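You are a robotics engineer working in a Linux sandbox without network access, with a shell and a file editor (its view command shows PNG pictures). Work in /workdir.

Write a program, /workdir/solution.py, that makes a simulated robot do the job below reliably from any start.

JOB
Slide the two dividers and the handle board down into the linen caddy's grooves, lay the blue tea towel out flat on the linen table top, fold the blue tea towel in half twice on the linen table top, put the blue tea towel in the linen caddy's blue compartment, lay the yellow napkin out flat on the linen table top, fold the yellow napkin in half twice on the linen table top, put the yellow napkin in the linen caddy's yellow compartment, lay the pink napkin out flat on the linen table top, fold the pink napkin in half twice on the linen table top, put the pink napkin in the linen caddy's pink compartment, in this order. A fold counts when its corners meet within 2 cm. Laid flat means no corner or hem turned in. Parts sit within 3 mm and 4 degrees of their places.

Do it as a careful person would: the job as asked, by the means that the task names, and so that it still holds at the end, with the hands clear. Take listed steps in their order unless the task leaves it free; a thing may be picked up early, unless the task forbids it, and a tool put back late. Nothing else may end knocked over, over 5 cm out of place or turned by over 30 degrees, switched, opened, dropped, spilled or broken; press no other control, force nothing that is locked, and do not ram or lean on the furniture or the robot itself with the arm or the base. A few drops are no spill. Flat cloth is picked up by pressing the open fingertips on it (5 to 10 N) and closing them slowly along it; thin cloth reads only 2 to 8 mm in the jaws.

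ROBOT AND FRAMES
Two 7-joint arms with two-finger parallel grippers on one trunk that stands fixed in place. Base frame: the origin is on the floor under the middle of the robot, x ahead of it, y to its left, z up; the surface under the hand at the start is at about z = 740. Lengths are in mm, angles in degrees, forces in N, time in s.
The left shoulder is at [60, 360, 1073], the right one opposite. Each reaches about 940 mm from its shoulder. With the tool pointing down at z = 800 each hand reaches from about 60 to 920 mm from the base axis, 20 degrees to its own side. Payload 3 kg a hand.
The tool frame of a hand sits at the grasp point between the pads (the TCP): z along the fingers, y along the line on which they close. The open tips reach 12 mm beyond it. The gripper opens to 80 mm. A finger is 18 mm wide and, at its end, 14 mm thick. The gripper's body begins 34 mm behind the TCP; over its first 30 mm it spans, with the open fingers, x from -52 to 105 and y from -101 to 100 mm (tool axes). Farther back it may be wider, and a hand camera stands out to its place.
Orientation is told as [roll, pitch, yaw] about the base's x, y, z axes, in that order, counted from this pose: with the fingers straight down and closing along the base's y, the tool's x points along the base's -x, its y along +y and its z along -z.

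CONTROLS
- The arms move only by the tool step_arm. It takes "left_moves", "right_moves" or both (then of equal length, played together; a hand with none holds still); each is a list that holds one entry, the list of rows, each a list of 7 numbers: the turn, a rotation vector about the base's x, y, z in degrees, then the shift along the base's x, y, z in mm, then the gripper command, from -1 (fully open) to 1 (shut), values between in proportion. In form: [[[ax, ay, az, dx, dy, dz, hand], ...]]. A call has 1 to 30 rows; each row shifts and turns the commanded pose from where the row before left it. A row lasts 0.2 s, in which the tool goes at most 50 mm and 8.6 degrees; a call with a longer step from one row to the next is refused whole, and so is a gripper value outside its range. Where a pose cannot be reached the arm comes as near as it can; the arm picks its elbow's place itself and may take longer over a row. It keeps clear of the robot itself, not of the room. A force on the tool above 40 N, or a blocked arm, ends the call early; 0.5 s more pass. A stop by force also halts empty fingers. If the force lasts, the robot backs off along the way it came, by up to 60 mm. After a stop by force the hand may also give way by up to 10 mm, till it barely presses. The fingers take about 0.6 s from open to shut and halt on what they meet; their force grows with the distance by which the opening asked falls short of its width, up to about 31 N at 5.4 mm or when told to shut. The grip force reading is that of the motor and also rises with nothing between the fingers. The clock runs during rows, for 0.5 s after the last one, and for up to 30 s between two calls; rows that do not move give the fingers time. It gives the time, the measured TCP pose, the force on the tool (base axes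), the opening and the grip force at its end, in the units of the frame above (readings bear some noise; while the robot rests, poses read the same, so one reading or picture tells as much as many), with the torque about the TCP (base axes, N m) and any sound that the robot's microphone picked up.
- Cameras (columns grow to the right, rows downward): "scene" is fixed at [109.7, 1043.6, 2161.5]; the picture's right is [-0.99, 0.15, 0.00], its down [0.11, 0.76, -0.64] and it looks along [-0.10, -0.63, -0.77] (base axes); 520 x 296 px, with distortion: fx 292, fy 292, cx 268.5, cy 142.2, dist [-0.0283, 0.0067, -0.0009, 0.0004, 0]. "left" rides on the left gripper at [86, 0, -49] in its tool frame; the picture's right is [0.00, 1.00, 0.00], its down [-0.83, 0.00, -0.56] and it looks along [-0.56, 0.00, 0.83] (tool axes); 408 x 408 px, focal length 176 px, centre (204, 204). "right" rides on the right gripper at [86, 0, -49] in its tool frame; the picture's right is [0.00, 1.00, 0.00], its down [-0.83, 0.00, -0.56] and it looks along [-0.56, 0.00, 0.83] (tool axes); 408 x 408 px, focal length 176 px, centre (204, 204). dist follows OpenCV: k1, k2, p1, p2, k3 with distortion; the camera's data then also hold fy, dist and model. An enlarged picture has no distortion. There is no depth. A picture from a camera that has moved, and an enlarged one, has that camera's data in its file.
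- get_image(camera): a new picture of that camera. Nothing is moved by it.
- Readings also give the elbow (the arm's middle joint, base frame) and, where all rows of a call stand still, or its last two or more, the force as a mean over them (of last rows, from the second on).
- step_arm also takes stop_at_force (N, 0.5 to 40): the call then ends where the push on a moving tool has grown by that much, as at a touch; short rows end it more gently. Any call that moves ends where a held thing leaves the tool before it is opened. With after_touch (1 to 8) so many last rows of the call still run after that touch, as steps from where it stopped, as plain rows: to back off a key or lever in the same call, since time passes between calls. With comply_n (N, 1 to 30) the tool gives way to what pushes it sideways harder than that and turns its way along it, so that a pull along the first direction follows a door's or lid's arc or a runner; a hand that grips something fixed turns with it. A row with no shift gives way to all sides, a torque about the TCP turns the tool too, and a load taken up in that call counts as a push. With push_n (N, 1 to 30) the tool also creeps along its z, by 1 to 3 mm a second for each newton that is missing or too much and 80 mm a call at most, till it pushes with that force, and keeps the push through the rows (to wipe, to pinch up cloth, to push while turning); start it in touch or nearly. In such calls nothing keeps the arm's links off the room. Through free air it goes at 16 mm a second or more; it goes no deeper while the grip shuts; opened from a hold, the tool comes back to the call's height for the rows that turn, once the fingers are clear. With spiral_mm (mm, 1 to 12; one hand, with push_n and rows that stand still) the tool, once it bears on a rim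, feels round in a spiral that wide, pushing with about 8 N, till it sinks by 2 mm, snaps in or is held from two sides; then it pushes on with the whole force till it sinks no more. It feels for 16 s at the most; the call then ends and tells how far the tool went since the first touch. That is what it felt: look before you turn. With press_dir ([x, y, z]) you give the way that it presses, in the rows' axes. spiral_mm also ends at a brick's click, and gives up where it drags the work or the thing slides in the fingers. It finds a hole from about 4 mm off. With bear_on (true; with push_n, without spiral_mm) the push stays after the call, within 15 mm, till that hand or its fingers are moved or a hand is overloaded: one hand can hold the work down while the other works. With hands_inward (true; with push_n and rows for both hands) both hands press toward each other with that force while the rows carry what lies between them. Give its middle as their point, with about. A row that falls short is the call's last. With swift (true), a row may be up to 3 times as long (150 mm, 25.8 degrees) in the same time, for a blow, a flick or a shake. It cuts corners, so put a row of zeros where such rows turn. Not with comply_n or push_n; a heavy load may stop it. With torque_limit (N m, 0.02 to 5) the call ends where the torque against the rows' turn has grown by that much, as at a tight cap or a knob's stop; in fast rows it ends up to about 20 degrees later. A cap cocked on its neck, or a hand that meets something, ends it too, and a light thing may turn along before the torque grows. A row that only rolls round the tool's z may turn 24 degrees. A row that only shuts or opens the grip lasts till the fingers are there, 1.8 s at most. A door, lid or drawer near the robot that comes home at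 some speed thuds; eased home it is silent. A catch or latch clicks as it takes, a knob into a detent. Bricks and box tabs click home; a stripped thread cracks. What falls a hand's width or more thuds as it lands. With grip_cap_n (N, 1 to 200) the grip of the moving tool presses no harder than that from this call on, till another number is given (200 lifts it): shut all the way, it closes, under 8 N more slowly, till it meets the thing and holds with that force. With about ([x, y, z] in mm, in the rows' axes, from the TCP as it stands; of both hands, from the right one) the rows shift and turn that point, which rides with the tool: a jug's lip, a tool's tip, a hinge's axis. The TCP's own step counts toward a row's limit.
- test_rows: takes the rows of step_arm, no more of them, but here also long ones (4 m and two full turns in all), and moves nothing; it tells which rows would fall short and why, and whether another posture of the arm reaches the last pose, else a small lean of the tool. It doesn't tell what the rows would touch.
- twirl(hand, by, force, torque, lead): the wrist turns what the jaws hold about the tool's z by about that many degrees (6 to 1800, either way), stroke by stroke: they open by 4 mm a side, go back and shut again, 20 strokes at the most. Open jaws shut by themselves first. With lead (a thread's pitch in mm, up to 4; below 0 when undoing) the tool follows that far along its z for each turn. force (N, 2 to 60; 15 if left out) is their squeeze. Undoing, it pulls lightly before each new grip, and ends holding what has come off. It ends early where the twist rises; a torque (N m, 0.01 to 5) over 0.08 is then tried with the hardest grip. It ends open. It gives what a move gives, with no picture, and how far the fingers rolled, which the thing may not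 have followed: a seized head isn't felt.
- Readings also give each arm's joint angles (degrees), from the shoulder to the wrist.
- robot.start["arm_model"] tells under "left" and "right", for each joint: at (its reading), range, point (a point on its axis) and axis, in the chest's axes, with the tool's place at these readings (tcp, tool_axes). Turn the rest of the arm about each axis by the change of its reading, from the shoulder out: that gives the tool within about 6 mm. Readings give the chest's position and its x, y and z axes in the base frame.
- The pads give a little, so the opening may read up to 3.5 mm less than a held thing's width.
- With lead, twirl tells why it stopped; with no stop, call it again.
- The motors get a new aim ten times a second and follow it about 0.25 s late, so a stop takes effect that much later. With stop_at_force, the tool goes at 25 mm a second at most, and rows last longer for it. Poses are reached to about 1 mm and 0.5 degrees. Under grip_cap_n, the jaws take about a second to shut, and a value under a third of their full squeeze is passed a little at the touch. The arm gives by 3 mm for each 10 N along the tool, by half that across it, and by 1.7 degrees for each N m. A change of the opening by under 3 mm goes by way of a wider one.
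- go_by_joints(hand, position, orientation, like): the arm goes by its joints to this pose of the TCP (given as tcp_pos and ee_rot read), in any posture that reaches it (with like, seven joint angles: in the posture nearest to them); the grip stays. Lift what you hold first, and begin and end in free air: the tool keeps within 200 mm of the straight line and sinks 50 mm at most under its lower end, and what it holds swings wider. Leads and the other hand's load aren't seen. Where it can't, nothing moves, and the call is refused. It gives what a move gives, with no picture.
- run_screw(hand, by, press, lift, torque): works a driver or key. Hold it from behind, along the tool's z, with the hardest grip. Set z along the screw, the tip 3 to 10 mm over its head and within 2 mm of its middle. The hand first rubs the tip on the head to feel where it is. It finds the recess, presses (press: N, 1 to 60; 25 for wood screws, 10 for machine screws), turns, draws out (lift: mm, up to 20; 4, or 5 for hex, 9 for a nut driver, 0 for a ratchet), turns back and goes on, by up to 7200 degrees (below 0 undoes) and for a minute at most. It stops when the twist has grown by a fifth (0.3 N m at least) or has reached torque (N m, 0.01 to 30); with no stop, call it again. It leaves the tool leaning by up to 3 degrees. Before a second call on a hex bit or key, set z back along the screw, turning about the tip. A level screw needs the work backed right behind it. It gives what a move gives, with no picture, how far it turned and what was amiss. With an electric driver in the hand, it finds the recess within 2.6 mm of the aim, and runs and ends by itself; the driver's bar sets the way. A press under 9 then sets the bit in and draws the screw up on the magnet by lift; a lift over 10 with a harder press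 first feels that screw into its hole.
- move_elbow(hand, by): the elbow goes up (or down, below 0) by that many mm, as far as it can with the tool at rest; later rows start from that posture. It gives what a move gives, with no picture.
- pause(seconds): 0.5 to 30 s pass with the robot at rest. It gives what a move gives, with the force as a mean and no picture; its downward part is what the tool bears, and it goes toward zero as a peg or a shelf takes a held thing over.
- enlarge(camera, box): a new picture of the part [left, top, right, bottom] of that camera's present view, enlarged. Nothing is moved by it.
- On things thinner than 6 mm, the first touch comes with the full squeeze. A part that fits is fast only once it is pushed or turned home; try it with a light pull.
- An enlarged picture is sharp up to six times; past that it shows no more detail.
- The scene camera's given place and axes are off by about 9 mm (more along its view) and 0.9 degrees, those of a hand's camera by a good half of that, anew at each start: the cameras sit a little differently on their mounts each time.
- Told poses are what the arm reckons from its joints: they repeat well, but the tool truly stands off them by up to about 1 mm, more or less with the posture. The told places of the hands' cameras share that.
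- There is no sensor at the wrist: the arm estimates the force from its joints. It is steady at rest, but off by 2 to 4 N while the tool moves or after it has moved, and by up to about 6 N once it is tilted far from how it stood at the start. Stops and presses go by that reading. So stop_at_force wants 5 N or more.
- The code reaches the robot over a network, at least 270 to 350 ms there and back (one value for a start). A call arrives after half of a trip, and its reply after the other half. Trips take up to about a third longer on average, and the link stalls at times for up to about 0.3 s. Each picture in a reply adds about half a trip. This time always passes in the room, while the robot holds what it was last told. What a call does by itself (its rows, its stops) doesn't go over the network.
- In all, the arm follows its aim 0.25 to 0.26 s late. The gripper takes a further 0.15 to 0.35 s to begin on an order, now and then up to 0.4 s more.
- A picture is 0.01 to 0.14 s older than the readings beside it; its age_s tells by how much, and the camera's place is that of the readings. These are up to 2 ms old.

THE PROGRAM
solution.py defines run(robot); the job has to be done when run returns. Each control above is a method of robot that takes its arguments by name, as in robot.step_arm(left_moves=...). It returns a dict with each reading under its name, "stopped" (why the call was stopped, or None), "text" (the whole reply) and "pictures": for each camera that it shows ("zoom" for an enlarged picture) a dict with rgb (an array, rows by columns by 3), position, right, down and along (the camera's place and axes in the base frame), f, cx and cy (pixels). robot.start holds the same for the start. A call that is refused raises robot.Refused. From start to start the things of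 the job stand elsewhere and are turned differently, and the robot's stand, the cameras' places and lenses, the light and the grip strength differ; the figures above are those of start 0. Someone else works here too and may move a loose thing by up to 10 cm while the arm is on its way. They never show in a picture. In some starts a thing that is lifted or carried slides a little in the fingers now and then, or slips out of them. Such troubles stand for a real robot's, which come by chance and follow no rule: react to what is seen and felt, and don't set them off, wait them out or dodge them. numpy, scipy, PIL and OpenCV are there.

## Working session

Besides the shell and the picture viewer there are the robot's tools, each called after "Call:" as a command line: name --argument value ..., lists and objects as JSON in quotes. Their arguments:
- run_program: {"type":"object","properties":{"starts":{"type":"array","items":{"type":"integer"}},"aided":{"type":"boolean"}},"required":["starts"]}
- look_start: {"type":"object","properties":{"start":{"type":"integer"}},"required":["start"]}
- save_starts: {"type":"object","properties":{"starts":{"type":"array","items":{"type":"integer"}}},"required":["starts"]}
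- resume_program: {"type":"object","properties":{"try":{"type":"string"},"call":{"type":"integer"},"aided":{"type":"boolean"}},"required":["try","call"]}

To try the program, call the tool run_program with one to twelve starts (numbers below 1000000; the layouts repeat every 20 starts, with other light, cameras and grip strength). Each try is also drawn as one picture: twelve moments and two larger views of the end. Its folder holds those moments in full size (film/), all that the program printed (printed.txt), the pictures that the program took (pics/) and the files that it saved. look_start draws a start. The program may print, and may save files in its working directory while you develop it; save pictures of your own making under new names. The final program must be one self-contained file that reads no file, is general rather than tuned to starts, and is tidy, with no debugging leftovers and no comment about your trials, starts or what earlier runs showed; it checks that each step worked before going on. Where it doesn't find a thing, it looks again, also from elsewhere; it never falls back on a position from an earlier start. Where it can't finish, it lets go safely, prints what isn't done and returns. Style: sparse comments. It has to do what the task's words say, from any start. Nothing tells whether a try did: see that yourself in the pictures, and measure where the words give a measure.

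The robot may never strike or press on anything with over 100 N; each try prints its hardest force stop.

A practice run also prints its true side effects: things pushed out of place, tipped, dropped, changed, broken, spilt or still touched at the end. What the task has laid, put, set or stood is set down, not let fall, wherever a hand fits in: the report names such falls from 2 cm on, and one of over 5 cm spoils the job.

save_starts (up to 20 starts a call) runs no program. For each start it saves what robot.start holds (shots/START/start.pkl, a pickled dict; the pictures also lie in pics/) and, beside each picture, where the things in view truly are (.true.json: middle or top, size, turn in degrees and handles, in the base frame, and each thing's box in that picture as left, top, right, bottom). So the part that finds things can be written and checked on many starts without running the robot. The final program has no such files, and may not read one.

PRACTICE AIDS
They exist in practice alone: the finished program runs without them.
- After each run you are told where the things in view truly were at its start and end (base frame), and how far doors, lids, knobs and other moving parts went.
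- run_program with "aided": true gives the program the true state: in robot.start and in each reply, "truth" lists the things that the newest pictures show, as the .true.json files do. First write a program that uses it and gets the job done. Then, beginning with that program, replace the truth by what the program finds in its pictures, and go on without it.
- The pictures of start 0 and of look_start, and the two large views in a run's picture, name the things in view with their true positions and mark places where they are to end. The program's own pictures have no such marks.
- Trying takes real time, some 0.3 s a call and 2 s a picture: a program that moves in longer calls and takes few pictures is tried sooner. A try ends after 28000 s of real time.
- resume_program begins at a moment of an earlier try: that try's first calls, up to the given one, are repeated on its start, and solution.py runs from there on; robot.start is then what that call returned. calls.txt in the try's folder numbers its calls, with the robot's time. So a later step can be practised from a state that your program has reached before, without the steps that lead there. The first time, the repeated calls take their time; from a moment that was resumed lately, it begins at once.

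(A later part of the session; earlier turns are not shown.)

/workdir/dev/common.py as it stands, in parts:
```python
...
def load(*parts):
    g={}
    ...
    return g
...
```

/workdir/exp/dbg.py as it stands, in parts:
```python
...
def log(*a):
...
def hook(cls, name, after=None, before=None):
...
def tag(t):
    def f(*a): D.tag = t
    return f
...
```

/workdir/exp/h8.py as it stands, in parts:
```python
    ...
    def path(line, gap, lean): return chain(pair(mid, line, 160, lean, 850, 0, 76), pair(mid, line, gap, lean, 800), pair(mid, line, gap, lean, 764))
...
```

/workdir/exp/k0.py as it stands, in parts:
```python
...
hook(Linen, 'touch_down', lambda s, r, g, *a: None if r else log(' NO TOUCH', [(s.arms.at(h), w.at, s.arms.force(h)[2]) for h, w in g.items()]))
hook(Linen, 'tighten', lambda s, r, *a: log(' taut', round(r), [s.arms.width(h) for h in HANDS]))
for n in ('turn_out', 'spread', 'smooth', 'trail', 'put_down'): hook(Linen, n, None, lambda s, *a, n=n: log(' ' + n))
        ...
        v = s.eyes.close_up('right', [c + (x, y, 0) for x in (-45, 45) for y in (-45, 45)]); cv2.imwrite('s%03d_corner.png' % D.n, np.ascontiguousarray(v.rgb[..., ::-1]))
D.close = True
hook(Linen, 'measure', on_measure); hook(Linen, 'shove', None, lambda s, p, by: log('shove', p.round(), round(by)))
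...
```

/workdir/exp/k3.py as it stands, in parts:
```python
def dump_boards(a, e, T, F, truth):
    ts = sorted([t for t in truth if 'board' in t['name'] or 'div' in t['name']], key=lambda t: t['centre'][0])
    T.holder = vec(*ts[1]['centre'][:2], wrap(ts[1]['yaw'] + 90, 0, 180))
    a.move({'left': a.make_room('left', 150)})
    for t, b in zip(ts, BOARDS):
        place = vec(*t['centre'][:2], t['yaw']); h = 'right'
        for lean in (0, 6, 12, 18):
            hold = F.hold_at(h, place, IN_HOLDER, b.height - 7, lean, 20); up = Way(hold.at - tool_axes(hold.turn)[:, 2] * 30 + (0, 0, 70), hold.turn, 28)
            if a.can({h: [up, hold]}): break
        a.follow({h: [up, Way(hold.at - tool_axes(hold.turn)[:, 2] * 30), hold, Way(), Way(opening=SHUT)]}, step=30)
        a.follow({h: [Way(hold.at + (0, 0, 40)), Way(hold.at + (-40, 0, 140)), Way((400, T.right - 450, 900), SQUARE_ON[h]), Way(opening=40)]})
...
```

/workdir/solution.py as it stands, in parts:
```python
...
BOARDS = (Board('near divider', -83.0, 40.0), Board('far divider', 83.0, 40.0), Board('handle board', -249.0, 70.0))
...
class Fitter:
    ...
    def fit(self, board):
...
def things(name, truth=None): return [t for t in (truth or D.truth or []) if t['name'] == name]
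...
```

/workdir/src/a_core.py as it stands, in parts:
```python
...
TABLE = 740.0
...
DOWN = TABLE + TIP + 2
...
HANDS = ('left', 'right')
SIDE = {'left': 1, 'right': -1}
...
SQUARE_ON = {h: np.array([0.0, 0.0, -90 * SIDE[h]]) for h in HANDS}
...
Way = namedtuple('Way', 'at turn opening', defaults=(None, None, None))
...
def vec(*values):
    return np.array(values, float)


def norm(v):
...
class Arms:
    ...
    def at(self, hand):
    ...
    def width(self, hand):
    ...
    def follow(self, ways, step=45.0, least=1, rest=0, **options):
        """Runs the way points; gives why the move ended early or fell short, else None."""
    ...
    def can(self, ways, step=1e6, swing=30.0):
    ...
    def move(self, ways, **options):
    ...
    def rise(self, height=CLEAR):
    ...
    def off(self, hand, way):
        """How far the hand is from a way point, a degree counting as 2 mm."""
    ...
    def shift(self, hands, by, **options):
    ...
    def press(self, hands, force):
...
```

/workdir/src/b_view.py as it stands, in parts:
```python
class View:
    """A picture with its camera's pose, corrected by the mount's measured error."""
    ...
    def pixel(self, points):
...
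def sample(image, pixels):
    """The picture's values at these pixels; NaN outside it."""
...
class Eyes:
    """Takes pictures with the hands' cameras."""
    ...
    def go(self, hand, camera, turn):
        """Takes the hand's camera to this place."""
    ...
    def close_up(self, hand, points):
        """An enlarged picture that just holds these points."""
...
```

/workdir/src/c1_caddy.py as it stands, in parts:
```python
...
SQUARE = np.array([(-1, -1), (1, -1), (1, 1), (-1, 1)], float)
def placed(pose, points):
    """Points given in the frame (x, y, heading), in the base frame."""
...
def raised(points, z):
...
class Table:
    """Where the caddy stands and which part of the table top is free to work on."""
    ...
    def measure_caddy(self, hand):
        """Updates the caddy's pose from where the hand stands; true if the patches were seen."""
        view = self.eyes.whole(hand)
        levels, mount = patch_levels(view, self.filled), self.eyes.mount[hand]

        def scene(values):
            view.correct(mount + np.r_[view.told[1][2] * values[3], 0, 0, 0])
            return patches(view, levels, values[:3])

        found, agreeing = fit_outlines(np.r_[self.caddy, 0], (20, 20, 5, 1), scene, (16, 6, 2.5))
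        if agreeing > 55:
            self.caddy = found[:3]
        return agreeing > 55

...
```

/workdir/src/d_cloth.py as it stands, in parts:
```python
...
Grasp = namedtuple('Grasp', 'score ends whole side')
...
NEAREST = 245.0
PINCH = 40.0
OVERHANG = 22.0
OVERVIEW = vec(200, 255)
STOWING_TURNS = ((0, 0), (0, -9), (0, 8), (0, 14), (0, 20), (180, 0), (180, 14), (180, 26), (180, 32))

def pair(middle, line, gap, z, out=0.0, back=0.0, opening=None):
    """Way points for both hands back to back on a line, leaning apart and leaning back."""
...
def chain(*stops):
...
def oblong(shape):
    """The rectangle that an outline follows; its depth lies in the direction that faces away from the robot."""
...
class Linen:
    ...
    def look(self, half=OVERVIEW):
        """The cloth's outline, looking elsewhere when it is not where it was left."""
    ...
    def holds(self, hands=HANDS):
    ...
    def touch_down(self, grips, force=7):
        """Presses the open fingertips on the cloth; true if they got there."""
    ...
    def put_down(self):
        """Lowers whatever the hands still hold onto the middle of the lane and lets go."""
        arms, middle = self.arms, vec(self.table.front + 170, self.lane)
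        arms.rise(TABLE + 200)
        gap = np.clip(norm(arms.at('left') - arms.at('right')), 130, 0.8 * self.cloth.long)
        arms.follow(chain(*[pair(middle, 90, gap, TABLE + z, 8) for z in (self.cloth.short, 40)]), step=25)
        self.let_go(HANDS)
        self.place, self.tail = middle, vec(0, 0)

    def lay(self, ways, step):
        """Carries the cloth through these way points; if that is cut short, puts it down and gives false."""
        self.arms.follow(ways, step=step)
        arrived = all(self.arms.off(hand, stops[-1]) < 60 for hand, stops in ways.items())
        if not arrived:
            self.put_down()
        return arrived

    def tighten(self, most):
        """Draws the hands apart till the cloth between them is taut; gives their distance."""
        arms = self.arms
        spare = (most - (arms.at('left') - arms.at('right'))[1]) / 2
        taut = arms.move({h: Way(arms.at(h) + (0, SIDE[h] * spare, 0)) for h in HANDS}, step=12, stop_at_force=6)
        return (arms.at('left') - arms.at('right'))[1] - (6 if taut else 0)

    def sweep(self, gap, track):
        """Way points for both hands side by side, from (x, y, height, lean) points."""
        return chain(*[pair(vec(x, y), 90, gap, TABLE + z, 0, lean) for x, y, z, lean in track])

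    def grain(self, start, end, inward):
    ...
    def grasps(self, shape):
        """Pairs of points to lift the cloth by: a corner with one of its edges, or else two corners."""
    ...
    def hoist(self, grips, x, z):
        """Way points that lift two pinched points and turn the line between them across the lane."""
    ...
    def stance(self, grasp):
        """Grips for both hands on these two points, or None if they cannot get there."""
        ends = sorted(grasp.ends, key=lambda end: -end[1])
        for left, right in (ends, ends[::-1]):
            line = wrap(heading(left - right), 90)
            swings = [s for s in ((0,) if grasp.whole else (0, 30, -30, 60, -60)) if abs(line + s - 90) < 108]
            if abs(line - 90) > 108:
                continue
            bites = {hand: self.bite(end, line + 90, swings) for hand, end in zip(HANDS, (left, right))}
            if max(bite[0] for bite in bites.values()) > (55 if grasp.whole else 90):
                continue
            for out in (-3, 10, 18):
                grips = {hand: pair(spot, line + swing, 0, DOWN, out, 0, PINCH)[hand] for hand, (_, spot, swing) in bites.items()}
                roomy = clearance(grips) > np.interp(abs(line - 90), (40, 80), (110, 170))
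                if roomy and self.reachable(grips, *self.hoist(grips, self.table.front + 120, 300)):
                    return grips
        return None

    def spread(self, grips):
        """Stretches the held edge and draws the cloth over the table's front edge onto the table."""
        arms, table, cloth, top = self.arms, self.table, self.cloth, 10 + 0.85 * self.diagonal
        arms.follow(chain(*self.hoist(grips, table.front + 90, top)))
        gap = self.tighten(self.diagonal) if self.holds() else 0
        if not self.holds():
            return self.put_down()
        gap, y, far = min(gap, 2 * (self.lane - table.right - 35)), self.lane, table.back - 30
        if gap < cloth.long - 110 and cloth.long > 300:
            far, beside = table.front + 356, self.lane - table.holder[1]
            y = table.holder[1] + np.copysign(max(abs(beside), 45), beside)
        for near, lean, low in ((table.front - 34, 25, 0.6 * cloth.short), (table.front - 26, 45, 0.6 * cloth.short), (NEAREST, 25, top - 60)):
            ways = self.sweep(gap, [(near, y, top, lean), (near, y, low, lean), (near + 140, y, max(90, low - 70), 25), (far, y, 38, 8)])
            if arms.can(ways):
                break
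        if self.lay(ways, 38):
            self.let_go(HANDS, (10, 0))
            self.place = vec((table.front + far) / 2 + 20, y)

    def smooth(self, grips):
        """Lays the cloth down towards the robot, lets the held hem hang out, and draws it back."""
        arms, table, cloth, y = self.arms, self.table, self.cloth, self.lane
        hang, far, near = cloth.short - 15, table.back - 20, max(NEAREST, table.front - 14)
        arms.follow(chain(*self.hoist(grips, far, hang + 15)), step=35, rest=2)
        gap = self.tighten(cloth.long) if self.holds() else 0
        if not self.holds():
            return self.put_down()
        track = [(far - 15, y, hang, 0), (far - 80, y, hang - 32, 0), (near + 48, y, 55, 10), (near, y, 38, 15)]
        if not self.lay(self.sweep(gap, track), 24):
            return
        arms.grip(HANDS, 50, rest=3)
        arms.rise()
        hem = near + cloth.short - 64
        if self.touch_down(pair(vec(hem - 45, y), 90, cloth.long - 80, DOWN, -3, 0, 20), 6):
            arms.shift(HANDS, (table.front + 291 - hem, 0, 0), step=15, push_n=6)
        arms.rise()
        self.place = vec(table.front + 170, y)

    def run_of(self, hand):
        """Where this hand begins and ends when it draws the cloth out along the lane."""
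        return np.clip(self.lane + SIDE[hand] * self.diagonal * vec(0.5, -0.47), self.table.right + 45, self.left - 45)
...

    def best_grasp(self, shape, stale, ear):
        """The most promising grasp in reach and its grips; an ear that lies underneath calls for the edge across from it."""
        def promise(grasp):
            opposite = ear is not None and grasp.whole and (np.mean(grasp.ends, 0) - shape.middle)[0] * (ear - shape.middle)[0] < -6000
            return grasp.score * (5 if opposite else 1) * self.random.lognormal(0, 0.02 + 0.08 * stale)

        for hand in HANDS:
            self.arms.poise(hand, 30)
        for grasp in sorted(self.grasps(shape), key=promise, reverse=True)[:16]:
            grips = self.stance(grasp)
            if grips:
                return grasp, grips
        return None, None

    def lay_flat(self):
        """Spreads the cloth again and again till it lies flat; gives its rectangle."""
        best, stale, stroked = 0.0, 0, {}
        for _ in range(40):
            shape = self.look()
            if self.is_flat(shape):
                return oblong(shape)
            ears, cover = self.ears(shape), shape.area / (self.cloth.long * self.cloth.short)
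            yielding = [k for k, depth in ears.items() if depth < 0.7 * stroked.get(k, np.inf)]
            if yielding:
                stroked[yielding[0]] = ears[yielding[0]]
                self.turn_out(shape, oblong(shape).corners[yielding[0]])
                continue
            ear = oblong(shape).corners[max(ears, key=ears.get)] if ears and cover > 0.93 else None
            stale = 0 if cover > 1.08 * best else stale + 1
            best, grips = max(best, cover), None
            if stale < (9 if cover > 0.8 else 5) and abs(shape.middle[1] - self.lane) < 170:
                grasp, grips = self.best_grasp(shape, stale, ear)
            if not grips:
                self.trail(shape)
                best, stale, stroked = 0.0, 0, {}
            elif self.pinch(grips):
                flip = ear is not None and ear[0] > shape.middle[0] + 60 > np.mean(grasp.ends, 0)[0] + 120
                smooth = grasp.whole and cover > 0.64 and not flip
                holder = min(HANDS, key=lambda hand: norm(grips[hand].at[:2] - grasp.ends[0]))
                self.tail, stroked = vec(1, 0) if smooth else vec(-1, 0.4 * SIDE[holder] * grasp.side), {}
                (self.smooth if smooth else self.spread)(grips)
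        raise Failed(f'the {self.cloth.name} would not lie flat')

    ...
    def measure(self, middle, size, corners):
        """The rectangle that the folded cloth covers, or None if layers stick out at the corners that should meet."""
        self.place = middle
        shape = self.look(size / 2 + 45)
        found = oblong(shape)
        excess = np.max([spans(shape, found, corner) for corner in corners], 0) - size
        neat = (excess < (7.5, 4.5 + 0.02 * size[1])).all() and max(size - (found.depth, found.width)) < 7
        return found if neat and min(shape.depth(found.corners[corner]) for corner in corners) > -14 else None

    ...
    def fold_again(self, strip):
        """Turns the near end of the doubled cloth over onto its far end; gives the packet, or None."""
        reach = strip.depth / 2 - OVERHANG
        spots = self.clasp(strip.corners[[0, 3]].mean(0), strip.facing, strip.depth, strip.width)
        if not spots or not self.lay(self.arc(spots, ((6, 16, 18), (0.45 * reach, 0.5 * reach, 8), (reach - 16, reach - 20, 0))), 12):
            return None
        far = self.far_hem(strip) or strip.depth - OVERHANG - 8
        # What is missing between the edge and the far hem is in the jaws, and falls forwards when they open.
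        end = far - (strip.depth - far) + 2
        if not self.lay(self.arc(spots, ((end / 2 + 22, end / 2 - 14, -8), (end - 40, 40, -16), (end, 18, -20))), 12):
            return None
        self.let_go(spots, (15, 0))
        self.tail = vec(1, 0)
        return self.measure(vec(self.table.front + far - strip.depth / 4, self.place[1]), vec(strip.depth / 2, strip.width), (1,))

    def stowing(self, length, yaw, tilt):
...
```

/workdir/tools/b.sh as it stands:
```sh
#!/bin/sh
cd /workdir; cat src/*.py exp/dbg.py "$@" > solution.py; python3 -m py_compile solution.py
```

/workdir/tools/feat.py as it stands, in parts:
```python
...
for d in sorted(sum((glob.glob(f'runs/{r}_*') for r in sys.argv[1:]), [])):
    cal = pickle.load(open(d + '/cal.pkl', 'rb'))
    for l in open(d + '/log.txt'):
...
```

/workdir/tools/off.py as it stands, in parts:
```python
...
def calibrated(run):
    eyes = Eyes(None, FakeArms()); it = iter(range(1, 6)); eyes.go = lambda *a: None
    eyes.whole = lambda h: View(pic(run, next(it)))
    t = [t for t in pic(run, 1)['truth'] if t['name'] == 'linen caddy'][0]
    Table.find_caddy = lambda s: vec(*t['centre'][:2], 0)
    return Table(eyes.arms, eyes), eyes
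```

```bash
cd /workdir; python3 - <<'EOF'
p='/workdir/src/d_cloth.py'; s=open(p).read()
def rep(a,b):
    global s
    assert s.count(a)==1,(s.count(a),a); s=s.replace(a,b)
rep("for out in (-3, 10, 18):","for out in (-3, 10, 18, -13):")
rep("OVERHANG = 22.0\n","OVERHANG = 22.0\nTIME_LIMIT = 3300.0\n")
rep('''        """Lowers whatever the hands still hold onto the middle of the lane and lets go."""
        arms, middle = self.arms, vec(self.table.front + 170, self.lane)
''','''        """Lowers whatever the hands still hold onto the middle of the lane and lets go."""
        arms, middle = self.arms, vec(self.table.front + 170, self.lane)
''')
rep('''    def lay(self, ways, step):
        """Carries the cloth through these way points; if that is cut short, puts it down and gives false."""
        self.arms.follow(ways, step=step)
        arrived = all(self.arms.off(hand, stops[-1]) < 60 for hand, stops in ways.items())
''','''    def lay(self, ways, step, within=60):
        """Carries the cloth through these way points; if that is cut short, puts it down and gives false."""
        self.arms.follow(ways, step=step)
        arrived = all(self.arms.off(hand, stops[-1]) < within for hand, stops in ways.items())
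''')
rep('''        return chain(*[pair(vec(x, y), 90, gap, TABLE + z, 0, lean) for x, y, z, lean in track])
''','''        out = np.interp(gap, (130, 220), (12, 0))
        return chain(*[pair(vec(x, y), 90, gap, TABLE + z, out, lean) for x, y, z, lean in track])
''')
rep('''        arms.follow(chain(*self.hoist(grips, table.front + 90, top)))
        gap = self.tighten(self.diagonal) if self.holds() else 0
        if not self.holds():
            return self.put_down()
''','''        gap = self.tighten(self.hoist(grips, table.front + 90, top), self.diagonal)
        if not gap:
            return
''')
rep('''        for near, lean, low in ((table.front - 34, 25, 0.6 * cloth.short), (table.front - 26, 45, 0.6 * cloth.short), (NEAREST, 25, top - 60)):
            ways = self.sweep(gap, [(near, y, top, lean), (near, y, low, lean), (near + 140, y, max(90, low - 70), 25), (far, y, 38, 8)])
            if arms.can(ways):
                break
        if self.lay(ways, 38):
''','''        ends = [(far - less, y, 38, lean) for less, lean in ((0, 8), (0, -14), (30, -14), (60, -14))]
        end = next((end for end in ends if arms.can(self.sweep(gap, [end]))), ends[-1])
        for near, lean, low in ((table.front - 34, 25, 0.6 * cloth.short), (table.front - 26, 45, 0.6 * cloth.short), (NEAREST, 25, top - 60)):
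            track = [(near, y, top, lean), (near, y, low, lean), (near + 140, y, max(90, low - 70), 25)]
            if arms.can(self.sweep(gap, track)):
                break
        if self.lay(self.sweep(gap, track + [end]), 38, 130):
''')
rep('''    def tighten(self, most):
        """Draws the hands apart till the cloth between them is taut; gives their distance."""
        arms = self.arms
        spare = (most - (arms.at('left') - arms.at('right'))[1]) / 2
        taut = arms.move({h: Way(arms.at(h) + (0, SIDE[h] * spare, 0)) for h in HANDS}, step=12, stop_at_force=6)
        return (arms.at('left') - arms.at('right'))[1] - (6 if taut else 0)
''','''    def tighten(self, lift, most):
        """Lifts the cloth and draws the hands apart till it is taut; gives their distance, or None if it was lost."""
        arms = self.arms
        if arms.follow(chain(*lift), step=38, rest=2) and self.holds():
            arms.move(lift[-1])
        if not self.holds() or any(arms.off(hand, lift[-1][hand]) > 60 for hand in HANDS):
            return self.put_down()
        spare = (most - (arms.at('left') - arms.at('right'))[1]) / 2
        taut = arms.move({h: Way(arms.at(h) + (0, SIDE[h] * spare, 0)) for h in HANDS}, step=12, stop_at_force=6)
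        if not self.holds():
            return self.put_down()
        return (arms.at('left') - arms.at('right'))[1] - (6 if taut else 0)
''')
rep('''        arms.follow(chain(*self.hoist(grips, far, hang + 15)), step=35, rest=2)
        gap = self.tighten(cloth.long) if self.holds() else 0
        if not self.holds():
            return self.put_down()
        track = [(far - 15, y, hang, 0), (far - 80, y, hang - 32, 0), (near + 48, y, 55, 10), (near, y, 38, 15)]
        if not self.lay(self.sweep(gap, track), 24):
            return
''','''        lift = self.hoist(grips, far, hang + 15)
        if not arms.can(chain(*lift), 50, 8.5):
            lift = self.hoist(grips, table.front + 120, 300) + lift[-1:]
        gap = self.tighten(lift, cloth.long)
        track = [(far - 15, y, hang, 0), (far - 80, y, hang - 32, 0), (near + 48, y, 55, 10), (near, y, 38, 15)]
        if not gap or not self.lay(self.sweep(gap, track), 24):
            return
''')
rep('''        if self.touch_down(pair(vec(hem - 45, y), 90, cloth.long - 80, DOWN, -3, 0, 20), 6):
            arms.shift(HANDS, (table.front + 291 - hem, 0, 0), step=15, push_n=6)
        arms.rise()
''','''        if self.touch_down(pair(vec(hem - 45, y), 90, cloth.long - 80, DOWN, -3, 0, 20), 6):
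            for _ in range(3):
                if not arms.shift(HANDS, (table.front + 246 - arms.at('right')[0], 0, 0), step=15, push_n=6):
                    break
                arms.press(HANDS, 6)
        arms.rise()
''')
rep('''    def best_grasp(self, shape, stale, ear):
''','''    def shortest_hem(self, shape):
        """The grasp that stretches a hem with a tuck in it: the one that falls shortest of the hem across from it."""
        corners = oblong(shape).corners
        sides = np.linalg.norm(corners - np.roll(corners, -1, 0), axis=1)
        k = np.argmin(sides - np.roll(sides, 2))
        return Grasp(20, (corners[k], corners[k - 3]), sides[k] > self.cloth.long - 60, 0)

    def best_grasp(self, shape, stale, ear):
''')
rep('''        for grasp in sorted(self.grasps(shape), key=promise, reverse=True)[:16]:
''','''        grasps = self.grasps(shape)
        if stale % 3 == 2 and shape.area > 0.96 * self.cloth.long * self.cloth.short:
            grasps.append(self.shortest_hem(shape))
        for grasp in sorted(grasps, key=promise, reverse=True)[:16]:
''')
rep('''        for _ in range(40):
            shape = self.look()
''','''        while self.arms.now['time_s'] < TIME_LIMIT:
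            shape = self.look()
''')
rep("neat = (excess < (7.5, 4.5 + 0.02 * size[1])).all() and","neat = (excess < (4, 4.5) + size * (0.028, 0.02)).all() and")
rep('''        return self.measure(vec(self.table.front + far - strip.depth / 4, self.place[1]), vec(strip.depth / 2, strip.width), (1,))
''','''        packet = self.measure(vec(self.table.front + far - strip.depth / 4, self.place[1]), vec(strip.depth / 2, strip.width), (1,))
        return None if packet is None or self.dog_eared(packet) else packet

    def dog_eared(self, packet):
        """True if a slanting edge crosses the top layer at the corner where the hems meet."""
        corner = packet.corners[1]
        self.eyes.go('right', raised(corner + (8, -48), TABLE + 174), SQUARE_ON['right'] + (0, 12, 0))
        view = self.eyes.close_up('right', raised(corner + (-12, 12) + 45 * SQUARE, TABLE + 4))
        grid = np.stack(np.meshgrid(np.arange(-45, -6, 0.5), np.arange(13, 45, 0.5), indexing='ij'), -1)
        light = cv2.GaussianBlur(view.rgb.max(-1).astype(np.float32), (0, 0), 2.5)
        light = np.log(sample(light, view.pixel(raised(placed(vec(*corner, packet.facing), grid), TABLE + 6))) + 8)
        return (np.abs(light[:, 5:] - light[:, :-5]) > 0.2).sum() > 80
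''')
open(p,'w').write(s)
p='/workdir/exp/k0.py'; s=open(p).read()
rep("hook(Linen, 'tighten', lambda s, r, *a: log(' taut', round(r), [s.arms.width(h) for h in HANDS]))","hook(Linen, 'tighten', lambda s, r, *a: log(' taut', r and round(r), [s.arms.width(h) for h in HANDS]))\nhook(Linen, 'dog_eared', lambda s, r, *a: log(' EAR') if r else None, tag('corner')); hook(Linen, 'shortest_hem', None, lambda s, *a: log(' tuck'))\nhook(Linen, 'stowing', None, lambda s, l, y, t: log(' route', y, t))")
rep("D.close = True","D.close = False")
open(p,'w').write(s)
EOF
cat > /tmp/m.py <<'EOF'
exec(open('/workdir/tools/off.py').read())
import os
for f in sorted(glob.glob('/workdir/runs/065_*/p*_corner.pkl')):
    if os.path.exists(f.replace('/p0','/s0').replace('.pkl','.png')): continue
    p=pickle.load(open(f,'rb'))
    if p['f']>200: continue
    cal=pickle.load(open(os.path.dirname(f)+'/cal.pkl','rb')); T=Table.__new__(Table); T.eyes=E=Eyes(None,None); E.mount=cal['mount']; E.whole=lambda h:View(p,E.mount[h])
    t=[t for t in p['truth'] if t['name']=='linen caddy']; out=[]
    for filled in (['blue'],['blue','yellow']):
        T.filled=filled; T.caddy=cal['caddy']+(3,-3,1); ok=T.measure_caddy('right'); out+=[ok,T.caddy-(*t[0]['centre'][:2],0) if t else T.caddy]
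    print(f[14:],*out)
EOF
sed -i 's/        if agreeing > 55:/        print(agreeing, end=" ")\n        if agreeing > 55:/' src/c1_caddy.py; python3 /tmp/m.py; sed -i '/print(agreeing/d' src/c1_caddy.py
```

```text
163 85 065_start200/p045_corner.pkl True [-0.9 -0.9 -0.3] True [-2.4 -0.6 -0.5]
163 90 065_start201/p033_corner.pkl True [-0.5  1.4 -0.4] True [-2.2  1.1 -0.4]
169 92 065_start201/p047_corner.pkl True [-0.9  1.6 -0.4] True [-1.9  1.1 -0.2]
177 79 065_start202/p035_corner.pkl True [-2.1 -1.9 -0.8] True [-2.9 -1.4 -1.1]
161 97 065_start202/p050_corner.pkl True [-2.3 -1.1 -0.9] True [-4.2 -1.9 -0.8]
173 96 065_start203/p063_corner.pkl True [ 1.1 -0.3  0.5] True [ 0.6 -1.   0.7]
165 94 065_start205/p044_corner.pkl True [ 0.2 -1.2 -0.4] True [-2.2 -1.7 -0.2]
176 101 065_start205/p060_corner.pkl True [-0.1 -0.5 -0.3] True [-1.7 -0.1 -0.5]
183 97 065_start207/p062_corner.pkl True [1.1 1.6 0.1] True [0.2 0.9 0.2]
174 103 065_start207/p075_corner.pkl True [0.2 2.  0.1] True [-1.3  1.5  0.2]
173 96 065_start209/p056_corner.pkl True [-1.8 -0.3  0.1] True [-3.1 -0.6  0.2]
163 87 065_start209/p069_corner.pkl True [-1.9 -0.1  0. ] True [-2.6 -0.4  0.1]
165 97 065_start215/p037_corner.pkl True [ 0.3 -2.2 -0.2] True [-1.3 -2.4 -0.1]
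177 92 065_start215/p050_corner.pkl True [ 0.2 -1.8 -0.2] True [-1.3 -2.7  0. ]
143 94 065_start217/p037_corner.pkl True [ 1.5 -0.7  0.1] True [-0.7 -1.7  0.3]
161 92 065_start217/p052_corner.pkl True [ 1.2 -0.8  0.2] True [-0.2 -1.   0.1]
```

```bash
cd /workdir; python3 - <<'EOF'
s=open('/workdir/exp/k3.py').read()
s=s.replace("dump_boards(a, e, T, F, truth)\n        for c","[F.fit(b) for b in BOARDS]\n        for c")
s+='''
CAP = 800; WHICH = lambda k: 1 if k in (9, 19, 14, 18, 6) else 2
def tb(board): return things('white divider' if board.height == 40 else 'caddy handle board')
hook(Fitter, 'find', None, tag('find')); hook(Fitter, 'rescue', lambda s, r, *a: log('rescued', r), lambda s, b, p, k: log('rescue', b.name, p.round()))
hook(Fitter, 'slide_in', lambda s, r, *a: None if r else log('NOT IN', [s.arms.width(h) for h in HANDS])); hook(Fitter, 'drag_clear', None, lambda s, p: log('drag'))
hook(Fitter, 'fit', lambda s, r, b: log('seated', b.name))
'''
open('/workdir/exp/k5.py','w').write(s)
EOF
tools/b.sh exp/k0.py exp/k5.py; python3 -m pyflakes solution.py 2>/dev/null | head
```

```text
(no output)
```

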